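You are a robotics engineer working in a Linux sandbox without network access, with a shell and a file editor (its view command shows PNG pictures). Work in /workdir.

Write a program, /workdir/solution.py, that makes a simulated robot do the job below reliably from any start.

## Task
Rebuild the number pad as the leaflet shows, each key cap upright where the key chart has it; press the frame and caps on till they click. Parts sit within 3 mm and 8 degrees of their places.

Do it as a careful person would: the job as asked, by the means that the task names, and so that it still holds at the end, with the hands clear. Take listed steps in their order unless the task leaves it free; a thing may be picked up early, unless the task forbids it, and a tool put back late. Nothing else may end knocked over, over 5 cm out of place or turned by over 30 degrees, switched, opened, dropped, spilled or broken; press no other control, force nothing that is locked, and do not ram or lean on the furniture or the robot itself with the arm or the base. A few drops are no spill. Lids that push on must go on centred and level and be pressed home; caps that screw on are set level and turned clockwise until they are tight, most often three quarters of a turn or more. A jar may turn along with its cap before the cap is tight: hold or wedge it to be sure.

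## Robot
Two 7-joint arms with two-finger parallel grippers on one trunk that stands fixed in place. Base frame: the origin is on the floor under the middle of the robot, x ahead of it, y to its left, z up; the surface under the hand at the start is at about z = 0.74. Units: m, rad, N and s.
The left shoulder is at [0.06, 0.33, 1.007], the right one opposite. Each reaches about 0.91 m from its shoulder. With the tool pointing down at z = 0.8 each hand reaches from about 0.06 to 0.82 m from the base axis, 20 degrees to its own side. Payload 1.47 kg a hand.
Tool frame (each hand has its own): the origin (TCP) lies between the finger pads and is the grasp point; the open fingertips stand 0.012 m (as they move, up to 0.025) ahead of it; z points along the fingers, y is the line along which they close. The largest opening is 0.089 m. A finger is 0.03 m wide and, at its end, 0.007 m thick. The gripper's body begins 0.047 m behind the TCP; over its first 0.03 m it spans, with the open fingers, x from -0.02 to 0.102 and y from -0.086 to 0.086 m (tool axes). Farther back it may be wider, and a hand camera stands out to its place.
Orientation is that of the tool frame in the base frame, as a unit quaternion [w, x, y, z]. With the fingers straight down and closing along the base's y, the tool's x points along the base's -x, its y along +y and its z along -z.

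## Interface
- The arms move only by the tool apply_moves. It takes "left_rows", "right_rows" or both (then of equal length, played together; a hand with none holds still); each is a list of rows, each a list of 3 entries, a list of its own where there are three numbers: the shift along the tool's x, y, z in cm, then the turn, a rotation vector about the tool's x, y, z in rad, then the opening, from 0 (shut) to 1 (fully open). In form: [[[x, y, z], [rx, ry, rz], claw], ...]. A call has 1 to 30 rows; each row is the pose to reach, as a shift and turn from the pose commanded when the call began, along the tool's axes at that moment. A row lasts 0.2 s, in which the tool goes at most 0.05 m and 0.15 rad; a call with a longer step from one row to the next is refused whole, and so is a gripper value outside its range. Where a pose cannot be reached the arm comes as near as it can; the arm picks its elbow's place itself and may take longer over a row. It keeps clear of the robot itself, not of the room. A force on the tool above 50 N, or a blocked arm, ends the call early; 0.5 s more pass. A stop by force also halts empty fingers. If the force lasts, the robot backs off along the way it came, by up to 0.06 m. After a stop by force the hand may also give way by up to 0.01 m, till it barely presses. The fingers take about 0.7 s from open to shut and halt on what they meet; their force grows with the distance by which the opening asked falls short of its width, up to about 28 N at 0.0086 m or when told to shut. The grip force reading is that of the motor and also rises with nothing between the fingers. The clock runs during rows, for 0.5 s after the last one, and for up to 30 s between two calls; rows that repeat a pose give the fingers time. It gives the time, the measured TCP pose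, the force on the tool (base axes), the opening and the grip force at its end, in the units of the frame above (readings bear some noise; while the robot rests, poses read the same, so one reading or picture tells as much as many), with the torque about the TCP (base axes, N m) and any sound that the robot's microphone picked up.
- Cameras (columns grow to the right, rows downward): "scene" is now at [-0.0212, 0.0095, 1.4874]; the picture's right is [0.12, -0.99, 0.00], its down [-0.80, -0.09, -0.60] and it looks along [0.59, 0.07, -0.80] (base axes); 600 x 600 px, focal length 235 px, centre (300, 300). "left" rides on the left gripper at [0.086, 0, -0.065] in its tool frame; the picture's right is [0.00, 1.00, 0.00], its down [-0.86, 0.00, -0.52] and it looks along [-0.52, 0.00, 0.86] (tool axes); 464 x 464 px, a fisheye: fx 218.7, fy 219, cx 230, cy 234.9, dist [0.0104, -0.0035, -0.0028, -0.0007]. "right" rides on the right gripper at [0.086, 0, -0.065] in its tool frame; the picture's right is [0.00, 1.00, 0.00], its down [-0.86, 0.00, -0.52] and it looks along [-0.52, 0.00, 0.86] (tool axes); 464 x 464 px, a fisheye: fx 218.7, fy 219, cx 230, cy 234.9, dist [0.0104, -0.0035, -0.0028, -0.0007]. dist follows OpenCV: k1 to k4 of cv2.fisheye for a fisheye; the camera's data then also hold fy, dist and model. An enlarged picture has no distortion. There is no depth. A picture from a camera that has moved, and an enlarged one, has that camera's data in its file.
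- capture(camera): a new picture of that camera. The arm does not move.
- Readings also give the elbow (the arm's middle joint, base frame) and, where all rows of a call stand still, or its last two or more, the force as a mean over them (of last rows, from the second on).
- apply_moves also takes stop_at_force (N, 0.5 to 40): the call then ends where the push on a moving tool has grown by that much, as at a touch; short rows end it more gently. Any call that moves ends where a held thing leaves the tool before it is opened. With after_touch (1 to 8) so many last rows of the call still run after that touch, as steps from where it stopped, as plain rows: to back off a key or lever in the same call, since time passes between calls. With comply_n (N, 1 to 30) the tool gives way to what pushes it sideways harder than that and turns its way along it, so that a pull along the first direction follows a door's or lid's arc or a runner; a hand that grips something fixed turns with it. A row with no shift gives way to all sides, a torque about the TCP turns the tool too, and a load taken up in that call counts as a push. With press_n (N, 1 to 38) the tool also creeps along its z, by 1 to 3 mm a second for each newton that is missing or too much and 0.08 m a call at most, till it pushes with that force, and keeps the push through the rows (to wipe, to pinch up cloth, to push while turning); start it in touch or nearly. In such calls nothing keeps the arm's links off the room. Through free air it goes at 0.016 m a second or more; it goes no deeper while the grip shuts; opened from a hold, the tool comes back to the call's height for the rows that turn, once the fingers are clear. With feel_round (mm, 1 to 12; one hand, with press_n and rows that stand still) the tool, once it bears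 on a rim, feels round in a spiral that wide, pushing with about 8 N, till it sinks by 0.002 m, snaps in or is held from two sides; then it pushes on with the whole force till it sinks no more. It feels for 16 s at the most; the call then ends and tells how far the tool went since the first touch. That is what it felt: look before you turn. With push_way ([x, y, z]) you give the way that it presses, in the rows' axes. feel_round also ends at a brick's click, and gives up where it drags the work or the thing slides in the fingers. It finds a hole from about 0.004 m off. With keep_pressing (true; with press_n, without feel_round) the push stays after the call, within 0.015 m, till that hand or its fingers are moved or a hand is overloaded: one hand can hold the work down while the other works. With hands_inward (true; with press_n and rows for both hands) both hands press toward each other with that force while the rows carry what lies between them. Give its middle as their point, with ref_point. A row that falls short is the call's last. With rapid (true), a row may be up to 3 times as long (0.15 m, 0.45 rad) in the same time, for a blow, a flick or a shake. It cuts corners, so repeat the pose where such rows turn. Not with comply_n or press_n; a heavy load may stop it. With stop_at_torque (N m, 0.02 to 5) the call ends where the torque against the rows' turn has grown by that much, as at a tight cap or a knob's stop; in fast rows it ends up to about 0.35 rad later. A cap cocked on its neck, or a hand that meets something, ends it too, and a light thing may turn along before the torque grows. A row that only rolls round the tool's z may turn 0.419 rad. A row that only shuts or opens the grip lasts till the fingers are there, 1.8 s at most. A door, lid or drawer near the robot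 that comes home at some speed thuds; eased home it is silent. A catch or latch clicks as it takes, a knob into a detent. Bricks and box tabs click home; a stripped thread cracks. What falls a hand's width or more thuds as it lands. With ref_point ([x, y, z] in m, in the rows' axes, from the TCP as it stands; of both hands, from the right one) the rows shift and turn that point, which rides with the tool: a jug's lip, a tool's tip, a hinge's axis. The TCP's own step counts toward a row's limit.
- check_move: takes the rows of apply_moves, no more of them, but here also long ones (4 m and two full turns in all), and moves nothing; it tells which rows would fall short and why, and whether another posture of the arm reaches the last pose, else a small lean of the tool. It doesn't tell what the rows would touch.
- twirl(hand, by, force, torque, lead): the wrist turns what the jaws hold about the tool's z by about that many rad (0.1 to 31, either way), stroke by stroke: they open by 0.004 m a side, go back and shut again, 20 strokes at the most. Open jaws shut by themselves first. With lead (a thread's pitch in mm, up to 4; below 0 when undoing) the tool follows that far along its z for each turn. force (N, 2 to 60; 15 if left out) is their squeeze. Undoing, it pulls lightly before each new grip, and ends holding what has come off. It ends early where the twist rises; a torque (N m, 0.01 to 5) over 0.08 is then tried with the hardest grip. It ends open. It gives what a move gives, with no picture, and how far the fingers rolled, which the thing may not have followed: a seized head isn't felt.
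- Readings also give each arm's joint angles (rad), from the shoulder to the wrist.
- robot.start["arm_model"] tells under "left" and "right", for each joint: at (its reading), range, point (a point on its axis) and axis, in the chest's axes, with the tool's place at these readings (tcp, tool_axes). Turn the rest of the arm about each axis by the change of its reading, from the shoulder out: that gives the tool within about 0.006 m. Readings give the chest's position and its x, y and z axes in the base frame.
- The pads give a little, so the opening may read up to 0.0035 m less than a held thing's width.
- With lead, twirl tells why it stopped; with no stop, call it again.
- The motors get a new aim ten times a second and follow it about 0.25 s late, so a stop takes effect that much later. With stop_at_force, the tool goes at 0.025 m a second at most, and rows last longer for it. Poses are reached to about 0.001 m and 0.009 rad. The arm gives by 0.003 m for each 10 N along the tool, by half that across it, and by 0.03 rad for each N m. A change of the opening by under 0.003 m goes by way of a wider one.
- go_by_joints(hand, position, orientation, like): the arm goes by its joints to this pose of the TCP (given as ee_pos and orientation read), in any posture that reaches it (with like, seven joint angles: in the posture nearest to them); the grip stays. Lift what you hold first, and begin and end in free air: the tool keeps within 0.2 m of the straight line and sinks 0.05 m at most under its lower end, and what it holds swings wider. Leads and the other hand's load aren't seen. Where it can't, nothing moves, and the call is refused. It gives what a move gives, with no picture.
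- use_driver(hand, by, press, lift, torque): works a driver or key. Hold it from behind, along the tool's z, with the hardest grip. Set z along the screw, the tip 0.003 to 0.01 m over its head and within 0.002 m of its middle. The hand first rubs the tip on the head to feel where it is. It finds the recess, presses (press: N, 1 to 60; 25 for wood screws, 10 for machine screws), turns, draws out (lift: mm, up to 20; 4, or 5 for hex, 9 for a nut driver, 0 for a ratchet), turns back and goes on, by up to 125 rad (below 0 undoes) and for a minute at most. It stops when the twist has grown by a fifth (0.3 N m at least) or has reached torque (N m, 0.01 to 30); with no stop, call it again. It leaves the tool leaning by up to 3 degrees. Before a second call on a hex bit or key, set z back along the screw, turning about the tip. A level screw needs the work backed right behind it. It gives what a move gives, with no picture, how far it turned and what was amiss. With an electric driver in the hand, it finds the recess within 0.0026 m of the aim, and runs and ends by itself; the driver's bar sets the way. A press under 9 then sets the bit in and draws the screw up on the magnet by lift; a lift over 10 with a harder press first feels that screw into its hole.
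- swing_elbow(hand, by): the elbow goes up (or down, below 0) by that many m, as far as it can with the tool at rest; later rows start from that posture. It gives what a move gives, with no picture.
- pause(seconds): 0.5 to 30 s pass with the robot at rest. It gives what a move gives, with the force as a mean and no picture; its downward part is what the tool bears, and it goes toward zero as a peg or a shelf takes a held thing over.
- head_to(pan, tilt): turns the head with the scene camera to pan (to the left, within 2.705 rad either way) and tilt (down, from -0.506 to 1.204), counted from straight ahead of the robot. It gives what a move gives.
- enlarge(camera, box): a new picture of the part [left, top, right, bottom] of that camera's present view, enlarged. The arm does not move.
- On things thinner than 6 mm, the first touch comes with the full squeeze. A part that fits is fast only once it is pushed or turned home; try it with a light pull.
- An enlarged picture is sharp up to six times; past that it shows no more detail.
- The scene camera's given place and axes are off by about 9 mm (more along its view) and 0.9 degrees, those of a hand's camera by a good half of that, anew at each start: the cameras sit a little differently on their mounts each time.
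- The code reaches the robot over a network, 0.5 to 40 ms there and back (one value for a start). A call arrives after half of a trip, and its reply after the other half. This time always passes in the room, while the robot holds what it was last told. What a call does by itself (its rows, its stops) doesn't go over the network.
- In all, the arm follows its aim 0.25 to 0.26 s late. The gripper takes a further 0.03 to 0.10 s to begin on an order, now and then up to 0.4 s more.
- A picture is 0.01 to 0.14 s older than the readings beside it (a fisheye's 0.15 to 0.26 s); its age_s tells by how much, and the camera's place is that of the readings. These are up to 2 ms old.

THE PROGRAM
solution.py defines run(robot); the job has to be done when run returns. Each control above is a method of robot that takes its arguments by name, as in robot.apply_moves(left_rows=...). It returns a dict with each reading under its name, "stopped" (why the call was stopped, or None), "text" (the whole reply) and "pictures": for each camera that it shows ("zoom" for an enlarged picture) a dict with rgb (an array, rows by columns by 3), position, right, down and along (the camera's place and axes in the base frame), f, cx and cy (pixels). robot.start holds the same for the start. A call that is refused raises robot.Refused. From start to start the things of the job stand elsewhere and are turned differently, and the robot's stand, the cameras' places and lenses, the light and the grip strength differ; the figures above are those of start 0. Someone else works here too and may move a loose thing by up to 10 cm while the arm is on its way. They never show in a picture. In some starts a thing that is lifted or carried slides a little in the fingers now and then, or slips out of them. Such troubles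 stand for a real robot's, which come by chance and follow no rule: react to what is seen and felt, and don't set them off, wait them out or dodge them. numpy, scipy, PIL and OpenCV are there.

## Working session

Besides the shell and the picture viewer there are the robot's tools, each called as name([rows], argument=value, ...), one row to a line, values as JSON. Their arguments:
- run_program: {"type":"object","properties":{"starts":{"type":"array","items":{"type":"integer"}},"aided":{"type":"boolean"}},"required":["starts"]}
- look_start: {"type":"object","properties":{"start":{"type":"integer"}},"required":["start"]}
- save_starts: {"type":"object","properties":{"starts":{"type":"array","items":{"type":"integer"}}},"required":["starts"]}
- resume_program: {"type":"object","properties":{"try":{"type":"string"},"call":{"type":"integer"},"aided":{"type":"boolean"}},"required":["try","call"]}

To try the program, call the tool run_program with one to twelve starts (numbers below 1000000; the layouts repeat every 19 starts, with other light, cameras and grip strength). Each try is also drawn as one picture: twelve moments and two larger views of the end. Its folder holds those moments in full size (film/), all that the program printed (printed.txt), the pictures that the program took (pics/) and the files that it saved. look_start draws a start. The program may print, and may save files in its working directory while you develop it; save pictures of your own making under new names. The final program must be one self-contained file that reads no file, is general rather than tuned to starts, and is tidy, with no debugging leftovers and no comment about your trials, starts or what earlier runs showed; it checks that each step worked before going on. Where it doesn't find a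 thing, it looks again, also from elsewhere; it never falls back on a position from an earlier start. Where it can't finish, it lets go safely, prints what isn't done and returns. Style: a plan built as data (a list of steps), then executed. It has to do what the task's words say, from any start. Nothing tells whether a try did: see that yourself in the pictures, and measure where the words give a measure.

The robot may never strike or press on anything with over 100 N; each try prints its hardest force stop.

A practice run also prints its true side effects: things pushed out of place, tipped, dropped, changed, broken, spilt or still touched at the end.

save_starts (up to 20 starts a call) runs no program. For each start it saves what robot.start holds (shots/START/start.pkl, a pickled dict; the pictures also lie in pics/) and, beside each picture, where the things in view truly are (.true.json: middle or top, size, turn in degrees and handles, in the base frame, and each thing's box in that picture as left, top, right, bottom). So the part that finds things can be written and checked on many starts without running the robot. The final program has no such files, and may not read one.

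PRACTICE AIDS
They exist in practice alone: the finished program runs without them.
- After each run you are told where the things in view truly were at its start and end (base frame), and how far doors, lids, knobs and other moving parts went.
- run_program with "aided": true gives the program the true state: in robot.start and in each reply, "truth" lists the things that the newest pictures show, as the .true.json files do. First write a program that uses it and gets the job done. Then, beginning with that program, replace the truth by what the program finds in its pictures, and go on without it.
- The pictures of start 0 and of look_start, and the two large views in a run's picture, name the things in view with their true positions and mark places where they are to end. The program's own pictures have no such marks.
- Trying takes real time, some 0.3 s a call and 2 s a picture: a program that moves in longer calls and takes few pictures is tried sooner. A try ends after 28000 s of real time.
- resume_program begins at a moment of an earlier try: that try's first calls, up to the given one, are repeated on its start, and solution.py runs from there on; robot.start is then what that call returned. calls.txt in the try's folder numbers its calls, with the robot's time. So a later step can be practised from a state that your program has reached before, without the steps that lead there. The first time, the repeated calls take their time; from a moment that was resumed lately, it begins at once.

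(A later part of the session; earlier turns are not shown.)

```bash
cd /workdir; cat dev/p3.py; cat dev/t_collect.py
```

```text
# ------------------------------------------------------------------------------------------- hands

BENCH_LEVEL = 0.74  # roughly; each hand then feels for it
OPEN = 0.0884
REACH = 0.636  # shoulder to wrist, a little short of a straight arm
WRIST_RANGE = 2.98


def tip_length(gap):
    """How far the fingertips stand ahead of the TCP: they swing forward as they close."""
    return np.interp(gap, np.array([0, 8, 18, 27, 40, 62, 75, 88.4]) * MM,
                     np.array([23.7, 24.5, 24.9, 24.6, 23.7, 20.2, 16.8, 12]) * MM)


def gripper_blocks(gap):
    """Fingers, links and body as boxes in the tool frame."""
    half, tip = gap / 2 / MM, tip_length(gap) / MM
    blocks = [box(40, 2 * max(60, half + 42), -77, -45), box(76, 124, -150, -70), box(110, 110, -300, -150)]
    for side in (-1, 1):
        blocks += [box(30, 7, tip - 20, tip, y=side * (half + 3.5)),
                   box(30, 14, tip - 42, tip - 20, y=side * (half + 7)),
                   box(36, 38, -45, tip - 42, y=side * (half + 14))]
    return blocks


CAMERA_BLOCK = box(32, 36, -100, -47, x=86)


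def camera_pose(picture):
    axes = np.array([picture["right"], picture["down"], picture["along"]], float).T
    return pose(picture["position"], Rotation.from_matrix(axes).as_matrix())


class Hand:
    """One arm with its gripper and camera."""

    def __init__(self, robot, side):
        self.robot, self.side = robot, side
        self.sign = 1 if side == "left" else -1
        self.level = BENCH_LEVEL
        self.opening = OPEN
        self.held = self.grip = None  # the part in the fingers and its pose in the tool frame
        self.clicks = 0
        self.settled = True
        self.read(robot.start)
        self.aim = self.tool
        self.lens = robot.start["pictures"][side]
        self.given_mount = self.mount = inv(self.reading) @ camera_pose(self.lens)
        self.rest = tool_at(0.28, 0.27 * self.sign, 0.46, 0, 0, np.pi)

        model = robot.start["arm_model"][side]
        chest = raised(pose(robot.start["chest position"], np.transpose(robot.start["chest axes"])), -BENCH_LEVEL)
        self.pivots = mapped(chest, np.array(model["point"]))
        self.axes = unit(np.array(model["axis"]) @ chest[:3, :3].T)
        self.model_joints = np.array(model["at"])
        self.model_tool = chest @ pose(model["tcp"], Rotation.from_matrix(np.transpose(model["tool_axes"])).as_matrix())
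        self.shoulder = self.pivots[1]

    def read(self, reply):
        w, x, y, z = reply[f"{self.side}_orientation"]
        self.reading = pose(reply[f"{self.side}_ee_pos"], Rotation.from_quat([x, y, z, w]).as_matrix())
        self.gap = reply[f"{self.side}_finger_gap"]
        self.joints = np.array(reply[f"{self.side}_joint angles"])
        self.clicks += any(line.startswith("heard") and "snap" in line for line in reply["text"].splitlines())
        return reply

    @property
    def tool(self):
        return raised(self.reading, -self.level)

    def forward(self, joints):
        """The tool's pose at these joint angles, with a point on each joint's axis and its direction."""
        matrix, pivots, axes = np.eye(4), [], []
        for pivot, axis, angle in zip(self.pivots, self.axes, joints - self.model_joints):
            pivots.append(mapped(matrix, pivot))
            axes.append(matrix[:3, :3] @ axis)
            rotation = turn(*axis * angle)
            matrix = matrix @ pose(pivot - rotation @ pivot, rotation)
        return matrix @ self.model_tool, np.array(pivots), np.array(axes)

    def stretch(self, tool):
        """Distance from the shoulder to the wrist with the tool at that pose."""
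        out = tool[:3, 3] - 0.247 * tool[:3, 2] - self.shoulder
        return norm(out - 0.076 * unit(out - out @ tool[:3, 2] * tool[:3, 2]))

    def reaches(self, tool):
        """Whether the pose is within the arm's length, and neither at its own base nor under the other hand."""
        return (self.stretch(tool) < REACH and norm(tool[:2, 3] - self.shoulder[:2]) > 0.22
                and norm(tool[:2, 3] - self.rest[:2, 3] * [1, -1]) > 0.17)

    def posture(self, tool):
        """Joint angles for that pose with the elbow up and a little inward, away from the room; or None."""
        out = tool[:3, 3] - 0.247 * tool[:3, 2] - self.shoulder
        twist = np.clip(3.3 * (0.36 - norm(out[:2])), -0.5, 0.4)
        joints = np.array([-self.sign * heading(out) - twist, 2.5 * (norm(out[:2]) - 0.4), twist, 1.8, 0, 1.1, 0])
        free = [0, 1, 3, 4, 5]
        for _ in range(25):
            now, pivots, axes = self.forward(joints)
            miss = np.r_[tool[:3, 3] - now[:3, 3], 0.3 * np.cross(now[:3, 2], tool[:3, 2])]
            if norm(miss) < 0.2 * MM:
                joints[6] = turn_of(tool @ inv(now)) @ axes[6]
                return joints if abs(joints[6]) < WRIST_RANGE else None
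            swing = axes - np.outer(axes @ now[:3, 2], now[:3, 2])
            effect = np.c_[np.cross(axes, now[:3, 3] - pivots), 0.3 * swing][free]
            step = np.linalg.lstsq(effect.T, miss, rcond=None)[0]
            joints[free] += step / max(1, np.abs(step).max() / 0.4)
        return None

    def hop(self, goal, joints):
        """Goes to the goal by its joints, into that posture."""
        x, y, z, w = Rotation.from_matrix(goal[:3, :3]).as_quat().tolist()
        reply = self.read(self.robot.go_by_joints(hand=self.side, position=(goal[:3, 3] + UP * self.level).tolist(),
                                                  orientation=[w, x, y, z], like=joints.tolist()))
        self.aim, self.settled = (self.tool if reply["stopped"] else goal), False
        if reply["stopped"]:
            raise Trouble(f"the {self.side} arm {reply['stopped']}")

    def move(self, goal, step=0.04, opening=None, stop=None):
        """Goes straight to the goal in rows of that length. Tells whether it got there."""
        self.opening = self.opening if opening is None else min(opening, OPEN)
        self.settled = False
        guard = {} if stop is None else {"stop_at_force": stop}
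        way = tool_way(self.aim, goal, step)
        for first in range(0, len(way), 30):
            stage = way[first:first + 30]
            rows = [[(row[:3, 3] * 100).tolist(), turn_of(row).tolist(), float(self.opening / OPEN)]
                    for row in inv(self.aim) @ stage]
            reply = self.read(self.robot.apply_moves(**{f"{self.side}_rows": rows}, **guard))
            distance, angle = apart(stage[-1], self.tool)
            if reply["stopped"] or distance > 6 * MM or angle > 0.05:
                self.aim = self.tool
                return False
            off = inv(stage[-1]) @ self.tool  # the motors' aim lies between what was asked and what is read
            self.aim = stage[-1] @ pose(off[:3, 3] / 2, turn(*turn_of(off) / 2))
        return True

    def go(self, goal, **how):
        if not self.move(goal, **how):
            raise Trouble(f"the {self.side} hand did not get to where it was going")

    def align(self, goal, within=0.55 * MM):
        """Goes to a near goal and corrects for the friction in the joints."""
        for _ in range(4):
            self.go(goal, step=8 * MM)
            if norm((self.tool - goal)[:2, 3]) < within and abs((self.tool - goal)[2, 3]) < 2 * within:
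                break

    def set_fingers(self, opening):
        self.move(self.aim, opening=opening)
        self.settle()

    def settle(self):
        if not self.settled:
            self.read(self.robot.pause(seconds=0.5))
            self.settled = True

    def photograph(self, points):
        """An enlarged picture that shows these points."""
        self.settle()
        local = mapped(inv(self.tool @ self.mount), points)
        angles = np.minimum(np.arctan2(norm(local[:, :2], axis=1), local[:, 2]), 0.98)
        pixels = unit(local[:, :2]) * angles[:, None] * self.lens["f"] + [self.lens["cx"], self.lens["cy"]]
        size = self.lens["rgb"].shape[0]
        half = np.clip(np.ptp(pixels, axis=0).max() / 2 + 4, size / 12, size / 3)
        middle = np.clip((pixels.min(0) + pixels.max(0)) / 2, half, size - half)
        reply = self.robot.enlarge(camera=self.side, box=np.r_[middle - half, middle + half].tolist())
        return View(self, reply["pictures"]["zoom"])


class View:
    """An enlarged picture together with the state of the hand that took it."""

    def __init__(self, hand, picture):
        self.hand, self.gap = hand, hand.gap
        self.rgb = picture["rgb"].astype(np.float32)
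        self.focus, self.centre = picture["f"], np.array([picture["cx"], picture["cy"]])
        self.reading = hand.reading.copy()  # the camera's axes are given more finely than the tool's
        self.reading[:3, :3] = (camera_pose(picture) @ inv(hand.given_mount))[:3, :3]

    @property
    def tool(self):
        return raised(self.reading, -self.hand.level)

    @property
    def camera(self):
        return self.tool @ self.hand.mount

    def colours(self, points):
        """The colours seen at a grid of points; NaN outside the picture."""
        local = mapped(inv(self.camera), points)
        pixels = (local[..., :2] / np.maximum(local[..., 2:], 1e-6) * self.focus + self.centre).astype(np.float32)
        return cv2.remap(self.rgb, np.clip(pixels, -9, 9999), None, cv2.INTER_CUBIC, borderValue=(np.nan,) * 3)

import pickle,time
def dump(v):
    return dict(side=v.hand.side,gap=v.gap,rgb=v.rgb.astype(np.uint8),focus=v.focus,centre=v.centre,reading=v.reading)
def square(x,y,hx,hy,z=0): return np.array([[x+a*hx,y+b*hy,z] for a in(-1,1) for b in(-1,1)])
import builtins
LOG=[]
def print(*a): LOG.append(' '.join(map(str,a))); open('log.txt','a').write(LOG[-1]+'\n')
np.set_printoptions(precision=4,suppress=True)
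def J(h,T):
    q=h.posture(T); t=time.time(); q0=h.joints; h.hop(T,q); P=np.array([h.forward(q0+(q-q0)*u)[0][:3,3] for u in np.linspace(0,1,11)])
    print(h.side,T[:3,3],(h.tool-T)[:3,3]*1000,q,np.abs(h.joints-q).max().round(3),'minz',P[:,2].min().round(3),round(time.time()-t,1))
def run(robot):
    t0=time.time()
    H={s:Hand(robot,s) for s in ('right','left')}
    J(H['left'],H['left'].rest); H['right'].hop(tool_at(0.43, -0.02, 0.34, 0, 0, np.pi + 0.7), np.array([0.0, 0.02, 0.7, 1.7, 0.0, 1.43, 0.0])); J(H['right'],H['right'].rest)
    tr={(t['name'],tuple(t['centre'])):t for t in robot.start['truth']}
    out=dict(mount={s:h.mount for s,h in H.items()},tiles={},caps=[],cal={},level={})
    for side in ('left','right'):
        h=H[side]; out['tiles'][side]=[]
        for y in (0.22,-0.10):
            y*=h.sign
            yaw=h.sign*np.pi/2
            T=tool_at(0.58,y,0.40,0,0,yaw); T=tool_at(0,0,0,-0.2*h.sign*(y*h.sign<0),0,yaw)
            T[:3,3]=[0.58,y,0.40]-mapped(T,h.mount[:3,3])
            print('stretch',h.stretch(T))
            J(h,T)
            for tx in (0.44,0.76):
                for ty in (0.12,0.37):
                    v=h.photograph(square(tx,ty*np.sign(y),0.17,0.135)); out['tiles'][side].append(dump(v))
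            for t in robot.enlarge(camera=side,box=[0,0,464,464])['truth']: tr.setdefault((t['name'],tuple(t['centre'])),t)
            if side=='left':
                for t in tr.values():
                    if t['name']=='key cap' and (t['centre'][1]>0.06)==(y>0):
                        v=h.photograph(square(*t['centre'][:2],0.035,0.035,0.013)); out['caps'].append((t,dump(v)))
        case=[t for t in tr.values() if t['name']=='keypad case'][0]; c=np.array(case['centre'][:2])
        spots=[(x,y) for x in (0.36,0.4,0.44,0.48) for y in h.sign*np.array([-0.05,0,0.05,0.1,0.15,0.2])]
        s=max(spots,key=lambda s:min(norm(np.array(t['centre'][:2])-s)-max(t['size'])/2 for t in tr.values()))
        T=tool_at(*s,0.10,0,0,h.sign*np.pi/2); J(h,raised(T,0.05)); h.go(raised(T,-0.055),step=0.02,opening=0)
        r=h.move(raised(T,-0.09),step=0.0015,stop=3); h.settle(); lv=h.reading[2,3]-tip_length(0); print('touch',r,lv,h.gap)
        h.level=lv; h.aim=h.tool; out['level'][side]=lv
        h.go(raised(T,0.03),opening=OPEN)
        out['cal'][side]=[]
        az=heading(np.r_[c,0]-h.shoulder)
        for k,(roll,z) in enumerate(((-2.3,0.13),(-0.8,0.21),(0.8,0.13),(2.3,0.21))):
            T=tool_at(*c,z,0,0,az+np.pi+roll*h.sign)
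            while h.stretch(T)>REACH-0.005 or T[0,3]>0.64: T[:2,3]-=0.01*np.array([np.cos(az),np.sin(az)])
            J(h,T)
            v=h.photograph(mapped(lying(*c,np.radians(case['yaw'])),square(0,0,0.05,0.1,0.018))); out['cal'][side].append(dump(v))
        J(h,h.rest)
    out['truth']=list(tr.values())
    pickle.dump(out,open('data.pkl','wb')); print('real',time.time()-t0)
```

run_program(starts=[19,20,21,22], aided=true)

```text
start 19: the program ran to its end; ended at 75 s after 80 calls; force stops 0; side effects: none; picture: runs/015_start19/film.png
truly, at the start (base frame, m): keypad case middle [0.614, 0.051, 0.753], turned -101.0 degrees; switch board middle [0.631, 0.184, 0.746], turned -85.0 degrees; top frame middle [0.549, 0.303, 0.752], turned 105.0 degrees; key cap middle [0.631, -0.082, 0.746], turned -151.0 degrees; key cap middle [0.376, 0.048, 0.746], turned -123.0 degrees; key cap middle [0.729, -0.062, 0.746], turned 35.0 degrees; key cap middle [0.441, -0.023, 0.746], turned 64.0 degrees; key cap middle [0.581, -0.043, 0.746], turned -78.0 degrees; key cap middle [0.746, 0.159, 0.746], turned 175.0 degrees; key cap middle [0.448, -0.167, 0.746], turned 141.0 degrees; key cap middle [0.701, -0.127, 0.746], turned -107.0 degrees; key cap middle [0.519, -0.158, 0.746], turned 81.0 degrees; key cap middle [0.684, -0.185, 0.746], turned 37.0 degrees; key cap middle [0.444, 0.059, 0.746], turned -155.0 degrees; key cap middle [0.467, 0.178, 0.746], turned -4.0 degrees; key cap middle [0.584, -0.123, 0.746], turned 78.0 degrees
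truly, at the end (base frame, m): keypad case middle [0.614, 0.051, 0.753], turned -101.0 degrees; switch board middle [0.631, 0.184, 0.746], turned -85.0 degrees; top frame middle [0.549, 0.303, 0.752], turned 105.0 degrees; key cap middle [0.631, -0.082, 0.746], turned -151.0 degrees; key cap middle [0.376, 0.048, 0.746], turned -123.0 degrees; key cap middle [0.729, -0.062, 0.746], turned 35.0 degrees; key cap middle [0.441, -0.023, 0.746], turned 64.0 degrees; key cap middle [0.581, -0.043, 0.746], turned -78.0 degrees; key cap middle [0.746, 0.159, 0.746], turned 175.0 degrees; key cap middle [0.448, -0.167, 0.746], turned 141.0 degrees; key cap middle [0.701, -0.127, 0.746], turned -107.0 degrees; key cap middle [0.519, -0.158, 0.746], turned 81.0 degrees; key cap middle [0.684, -0.185, 0.746], turned 37.0 degrees; key cap middle [0.444, 0.059, 0.746], turned -155.0 degrees; key cap middle [0.467, 0.178, 0.746], turned -4.0 degrees; key cap middle [0.584, -0.123, 0.746], turned 78.0 degrees

start 20: the program ran to its end; ended at 77 s after 80 calls; force stops 0; side effects: none; picture: runs/015_start20/film.png
truly, at the start (base frame, m): keypad case middle [0.475, -0.213, 0.753], turned 104.0 degrees; switch board middle [0.532, 0.151, 0.746], turned -58.0 degrees; top frame middle [0.685, 0.314, 0.752], turned -111.0 degrees; key cap middle [0.516, -0.108, 0.746], turned 9.0 degrees; key cap middle [0.736, -0.274, 0.746], turned 155.0 degrees; key cap middle [0.83, -0.114, 0.746], turned 146.0 degrees; key cap middle [0.571, 0.013, 0.746], turned 174.0 degrees; key cap middle [0.744, -0.08, 0.746], turned 145.0 degrees; key cap middle [0.779, 0.065, 0.746], turned -160.0 degrees; key cap middle [0.709, -0.23, 0.746], turned -79.0 degrees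; key cap middle [0.733, 0.191, 0.746], turned -144.0 degrees; key cap middle [0.62, -0.171, 0.746], turned -113.0 degrees; key cap middle [0.73, 0.055, 0.746], turned 144.0 degrees; key cap middle [0.537, -0.022, 0.746], turned 82.0 degrees; key cap middle [0.584, -0.03, 0.746], turned -90.0 degrees; key cap middle [0.644, 0.031, 0.746], turned 74.0 degrees
truly, at the end (base frame, m): keypad case middle [0.475, -0.213, 0.753], turned 104.0 degrees; switch board middle [0.532, 0.151, 0.746], turned -58.0 degrees; top frame middle [0.685, 0.314, 0.752], turned -111.0 degrees; key cap middle [0.516, -0.108, 0.746], turned 9.0 degrees; key cap middle [0.736, -0.274, 0.746], turned 155.0 degrees; key cap middle [0.83, -0.114, 0.746], turned 146.0 degrees; key cap middle [0.571, 0.013, 0.746], turned 174.0 degrees; key cap middle [0.744, -0.08, 0.746], turned 145.0 degrees; key cap middle [0.779, 0.065, 0.746], turned -160.0 degrees; key cap middle [0.709, -0.23, 0.746], turned -79.0 degrees; key cap middle [0.733, 0.191, 0.746], turned -144.0 degrees; key cap middle [0.62, -0.171, 0.746], turned -113.0 degrees; key cap middle [0.73, 0.055, 0.746], turned 144.0 degrees; key cap middle [0.537, -0.022, 0.746], turned 82.0 degrees; key cap middle [0.584, -0.03, 0.746], turned -90.0 degrees; key cap middle [0.644, 0.031, 0.746], turned 74.0 degrees

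start 21: the program ran to its end; ended at 76 s after 80 calls; force stops 0; side effects: none; picture: runs/015_start21/film.png
truly, at the start (base frame, m): keypad case middle [0.653, -0.051, 0.753], turned -106.0 degrees; switch board middle [0.566, 0.069, 0.746], turned -86.0 degrees; top frame middle [0.65, 0.175, 0.752], turned -93.0 degrees; key cap middle [0.5, -0.12, 0.746], turned 164.0 degrees; key cap middle [0.523, -0.225, 0.746], turned 134.0 degrees; key cap middle [0.475, -0.181, 0.746], turned 180.0 degrees; key cap middle [0.665, -0.263, 0.746], turned 91.0 degrees; key cap middle [0.408, -0.077, 0.746], turned -46.0 degrees; key cap middle [0.488, -0.349, 0.746], turned -75.0 degrees; key cap middle [0.606, -0.207, 0.746], turned 43.0 degrees; key cap middle [0.433, -0.313, 0.746], turned -15.0 degrees; key cap middle [0.58, -0.354, 0.746], turned 67.0 degrees; key cap middle [0.449, -0.231, 0.746], turned 37.0 degrees; key cap middle [0.677, -0.181, 0.746], turned 21.0 degrees; key cap middle [0.476, -0.075, 0.746], turned -32.0 degrees; key cap middle [0.374, -0.282, 0.746], turned -84.0 degrees
truly, at the end (base frame, m): keypad case middle [0.653, -0.051, 0.753], turned -106.0 degrees; switch board middle [0.566, 0.069, 0.746], turned -86.0 degrees; top frame middle [0.65, 0.175, 0.752], turned -93.0 degrees; key cap middle [0.5, -0.12, 0.746], turned 164.0 degrees; key cap middle [0.523, -0.225, 0.746], turned 134.0 degrees; key cap middle [0.475, -0.181, 0.746], turned 180.0 degrees; key cap middle [0.665, -0.263, 0.746], turned 91.0 degrees; key cap middle [0.408, -0.077, 0.746], turned -46.0 degrees; key cap middle [0.488, -0.349, 0.746], turned -75.0 degrees; key cap middle [0.606, -0.207, 0.746], turned 43.0 degrees; key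 cap middle [0.433, -0.313, 0.746], turned -15.0 degrees; key cap middle [0.58, -0.354, 0.746], turned 67.0 degrees; key cap middle [0.449, -0.231, 0.746], turned 37.0 degrees; key cap middle [0.677, -0.181, 0.746], turned 21.0 degrees; key cap middle [0.476, -0.075, 0.746], turned -32.0 degrees; key cap middle [0.374, -0.282, 0.746], turned -84.0 degrees

start 22: the program ran to its end; ended at 77 s after 80 calls; force stops 0; side effects: none; picture: runs/015_start22/film.png
truly, at the start (base frame, m): keypad case middle [0.597, 0.053, 0.753], turned -94.0 degrees; switch board middle [0.698, 0.174, 0.746], turned -92.0 degrees; top frame middle [0.726, 0.321, 0.752], turned -87.0 degrees; key cap middle [0.653, -0.228, 0.746], turned 59.0 degrees; key cap middle [0.745, 0.061, 0.746], turned 84.0 degrees; key cap middle [0.77, -0.108, 0.746], turned 103.0 degrees; key cap middle [0.824, -0.133, 0.746], turned -165.0 degrees; key cap middle [0.807, -0.045, 0.746], turned 150.0 degrees; key cap middle [0.679, -0.109, 0.746], turned -96.0 degrees; key cap middle [0.532, 0.19, 0.746], turned -156.0 degrees; key cap middle [0.707, -0.155, 0.746], turned -24.0 degrees; key cap middle [0.581, -0.092, 0.746], turned 86.0 degrees; key cap middle [0.532, -0.053, 0.746], turned 83.0 degrees; key cap middle [0.815, 0.054, 0.746], turned 50.0 degrees; key cap middle [0.743, -0.051, 0.746], turned 149.0 degrees; key cap middle [0.815, 0.152, 0.746], turned 105.0 degrees
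truly, at the end (base frame, m): keypad case middle [0.597, 0.053, 0.753], turned -94.0 degrees; switch board middle [0.698, 0.174, 0.746], turned -92.0 degrees; top frame middle [0.726, 0.321, 0.752], turned -87.0 degrees; key cap middle [0.653, -0.228, 0.746], turned 59.0 degrees; key cap middle [0.745, 0.061, 0.746], turned 84.0 degrees; key cap middle [0.807, -0.045, 0.746], turned 150.0 degrees; key cap middle [0.679, -0.109, 0.746], turned -96.0 degrees; key cap middle [0.532, 0.19, 0.746], turned -156.0 degrees; key cap middle [0.707, -0.155, 0.746], turned -24.0 degrees; key cap middle [0.581, -0.092, 0.746], turned 86.0 degrees; key cap middle [0.532, -0.053, 0.746], turned 83.0 degrees; key cap middle [0.815, 0.054, 0.746], turned 50.0 degrees; key cap middle [0.743, -0.051, 0.746], turned 149.0 degrees; key cap middle [0.815, 0.152, 0.746], turned 105.0 degrees
```

```bash
cd /workdir; cat runs/015_start20/log.txt; cat runs/015_start22/log.txt; ls runs/015_start20
```

```text
left [0.28 0.27 0.46] [ 0.2 -0.2 -0.1] [-0.6903 -0.8415  0.4     1.9244  0.3245  1.9967 -0.2773] 0.024 minz 0.333 2.5
right [ 0.28 -0.27  0.46] [ 0.2  0.4 -0.1] [-0.6906 -0.8414  0.4     1.9244  0.3244  1.9967 -0.2778] 0.019 minz 0.34 2.4
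stretch 0.5449788510631737
left [0.5808 0.306  0.3341] [ 0.4 -0.1  0. ] [ 0.4931  0.1682 -0.5     1.5516  0.081   1.4424 -1.5819] 0.036 minz 0.334 1.9
stretch 0.6022380456503262
left [ 0.5808 -0.0288  0.3183] [-0.4    -0.7934 -0.3281] [ 0.8638  0.528  -0.5     1.1505  0.429   1.4411 -1.1773] 0.057 minz 0.318 1.1
left [0.36 0.   0.15] [-0.5  0.2  0.5] [ 1.116   0.0212 -0.284   2.2525  0.0078  0.8687 -0.7436] 0.029 minz 0.15 1.6
touch False 0.7407999999999999 0.0
left [ 0.475 -0.213  0.13 ] [ 0.3 -0.3  0. ] [ 1.1805  0.9301 -0.5     1.0144  0.4121  1.2851 -2.4758] 0.05 minz 0.13 2.3
left [ 0.4689 -0.2051  0.21  ] [-0.3284  0.3542 -0.2   ] [ 1.16    0.8509 -0.5     0.9117  0.3714  1.4525 -0.9498] 0.044 minz 0.131 2.1
left [ 0.475 -0.213  0.13 ] [0.2 0.3 0.2] [ 1.1805  0.9301 -0.5     1.0144  0.4121  1.2851  0.6242] 0.022 minz 0.13 2.1
left [ 0.4689 -0.2051  0.21  ] [0.1716 0.0542 0.3   ] [ 1.16    0.8509 -0.5     0.9117  0.3714  1.4525  2.1502] 0.024 minz 0.13 2.0
left [0.28 0.27 0.46] [ 0.5 -0.1 -0.1] [-0.6903 -0.8415  0.4     1.9244  0.3245  1.9967 -0.2773] 0.02 minz 0.21 2.6
stretch 0.5474535604406225
right [ 0.5804 -0.3053  0.3389] [-0.1 -0.3 -0.7] [ 0.4933  0.1687 -0.5     1.5373  0.0811  1.4563 -1.5809] 0.039 minz 0.339 2.1
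stretch 0.6040334640881767
right [0.5804 0.0285 0.3232] [-1.3     1.961  -0.0714] [ 0.8606  0.5286 -0.5     1.1354  0.4288  1.4549 -1.1745] 0.051 minz 0.323 1.2
right [0.36 0.   0.15] [-0.4  0.3  0.3] [ 1.1155  0.021  -0.2835  2.2529  0.0076  0.8686 -0.7437] 0.033 minz 0.15 1.8
touch False 0.7407999999999999 0.0001
right [ 0.475 -0.213  0.13 ] [-0.1 -0.1  0.1] [ 0.5093  0.0097 -0.2348  2.3311  0.003   0.801  -2.3022] 0.186 minz 0.13 2.2
right [ 0.475 -0.213  0.21 ] [ 0.2 -0.1  0. ] [ 0.5167 -0.1112 -0.2348  2.2111 -0.0297  1.0388 -0.7762] 0.034 minz 0.131 2.1
right [ 0.475 -0.213  0.13 ] [-0.1  0.3  0.1] [ 0.5093  0.0097 -0.2348  2.3311  0.003   0.801   0.7978] 0.09 minz 0.13 2.0
right [ 0.475 -0.213  0.21 ] [0.1 0.  0.6] [ 0.5167 -0.1112 -0.2348  2.2111 -0.0297  1.0388  2.3238] 0.149 minz 0.131 2.0
right [ 0.28 -0.27  0.46] [ 0.   0.2 -0.1] [-0.6906 -0.8414  0.4     1.9244  0.3244  1.9967 -0.2778] 0.021 minz 0.211 2.9
real 109.6583263874054
left [0.28 0.27 0.46] [-0.2 -0.2 -0.1] [-0.6906 -0.8412  0.4     1.9238  0.3244  1.9971 -0.2776] 0.019 minz 0.325 2.6
right [ 0.28 -0.27  0.46] [-0.4 -0.1  0.3] [-0.6911 -0.8419  0.4     1.9244  0.3247  1.9972 -0.278 ] 0.019 minz 0.341 2.2
stretch 0.5445942317924599
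left [0.5801 0.3071 0.3344] [-0.2  0.8  0.8] [ 0.4919  0.1654 -0.5     1.5537  0.0796  1.4429 -1.5833] 0.05 minz 0.334 2.4
stretch 0.6012396802950983
left [ 0.5801 -0.0277  0.3184] [-0.5    -0.2311  0.4965] [ 0.8652  0.522  -0.5     1.1589  0.4265  1.4385 -1.1783] 0.051 minz 0.318 1.0
left [0.36 0.2  0.15] [0.  0.2 0.3] [ 0.2996 -0.3852  0.109   2.654   0.0535  0.8716 -1.2046] 0.006 minz 0.15 1.9
touch False 0.7408999999999999 0.0
left [0.597 0.053 0.13 ] [ 0.7 -0.2 -0.4] [ 0.8693  0.5986 -0.5     1.5734  0.3164  1.0512 -2.492 ] 0.06 minz 0.13 1.8
left [0.597 0.053 0.21 ] [ 0.1 -0.1 -0.2] [ 0.8523  0.5206 -0.5     1.4487  0.255   1.2371 -0.9517] 0.017 minz 0.13 2.1
left [0.597 0.053 0.13 ] [0.5 0.2 0. ] [ 0.8693  0.5986 -0.5     1.5734  0.3164  1.0512  0.608 ] 0.022 minz 0.13 2.0
left [0.597 0.053 0.21 ] [-0.3 -0.4  0.4] [ 0.8523  0.5206 -0.5     1.4487  0.255   1.2371  2.1483] 0.003 minz 0.13 1.9
left [0.28 0.27 0.46] [ 0.2 -0.6 -0.6] [-0.6906 -0.8412  0.4     1.9238  0.3244  1.9971 -0.2776] 0.019 minz 0.211 2.7
stretch 0.5463037469218988
right [ 0.5806 -0.3063  0.3366] [ 0.2  0.  -0.1] [ 0.492   0.1681 -0.5     1.5445  0.081   1.4496 -1.5824] 0.046 minz 0.337 2.4
stretch 0.6028736936993686
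right [0.5806 0.028  0.3207] [-0.4     0.7841 -0.0186] [ 0.8621  0.5263 -0.5     1.1461  0.4282  1.447  -1.1767] 0.06 minz 0.321 1.0
right [ 0.36 -0.2   0.15] [-0.5 -0.5 -0.2] [ 0.2995 -0.3857  0.109   2.6546  0.0536  0.8713 -1.2046] 0.015 minz 0.15 2.0
touch False 0.7407999999999999 0.0
right [0.597 0.053 0.13 ] [0.1 0.  0.1] [ 0.9332  0.8141 -0.5     1.2212  0.3836  1.1979 -2.491 ] 0.06 minz 0.13 2.1
right [0.597 0.053 0.21 ] [ 0.1  0.2 -0.7] [ 0.8988  0.7694 -0.5     1.0544  0.3457  1.3936 -0.9579] 0.018 minz 0.132 2.1
right [0.597 0.053 0.13 ] [ 0.  -0.2 -0.3] [ 0.9332  0.8141 -0.5     1.2212  0.3836  1.1979  0.609 ] 0.022 minz 0.13 2.1
right [0.597 0.053 0.21 ] [-0.1  0.2 -0.5] [ 0.8988  0.7694 -0.5     1.0544  0.3457  1.3936  2.1421] 0.015 minz 0.13 2.0
right [ 0.28 -0.27  0.46] [-0.1 -0.3  0.3] [-0.6911 -0.8419  0.4     1.9244  0.3247  1.9972 -0.278 ] 0.025 minz 0.211 2.9
real 111.58076882362366
calls.txt
data.pkl
film
film.png
log.txt
pics
printed.txt
solution.py
```

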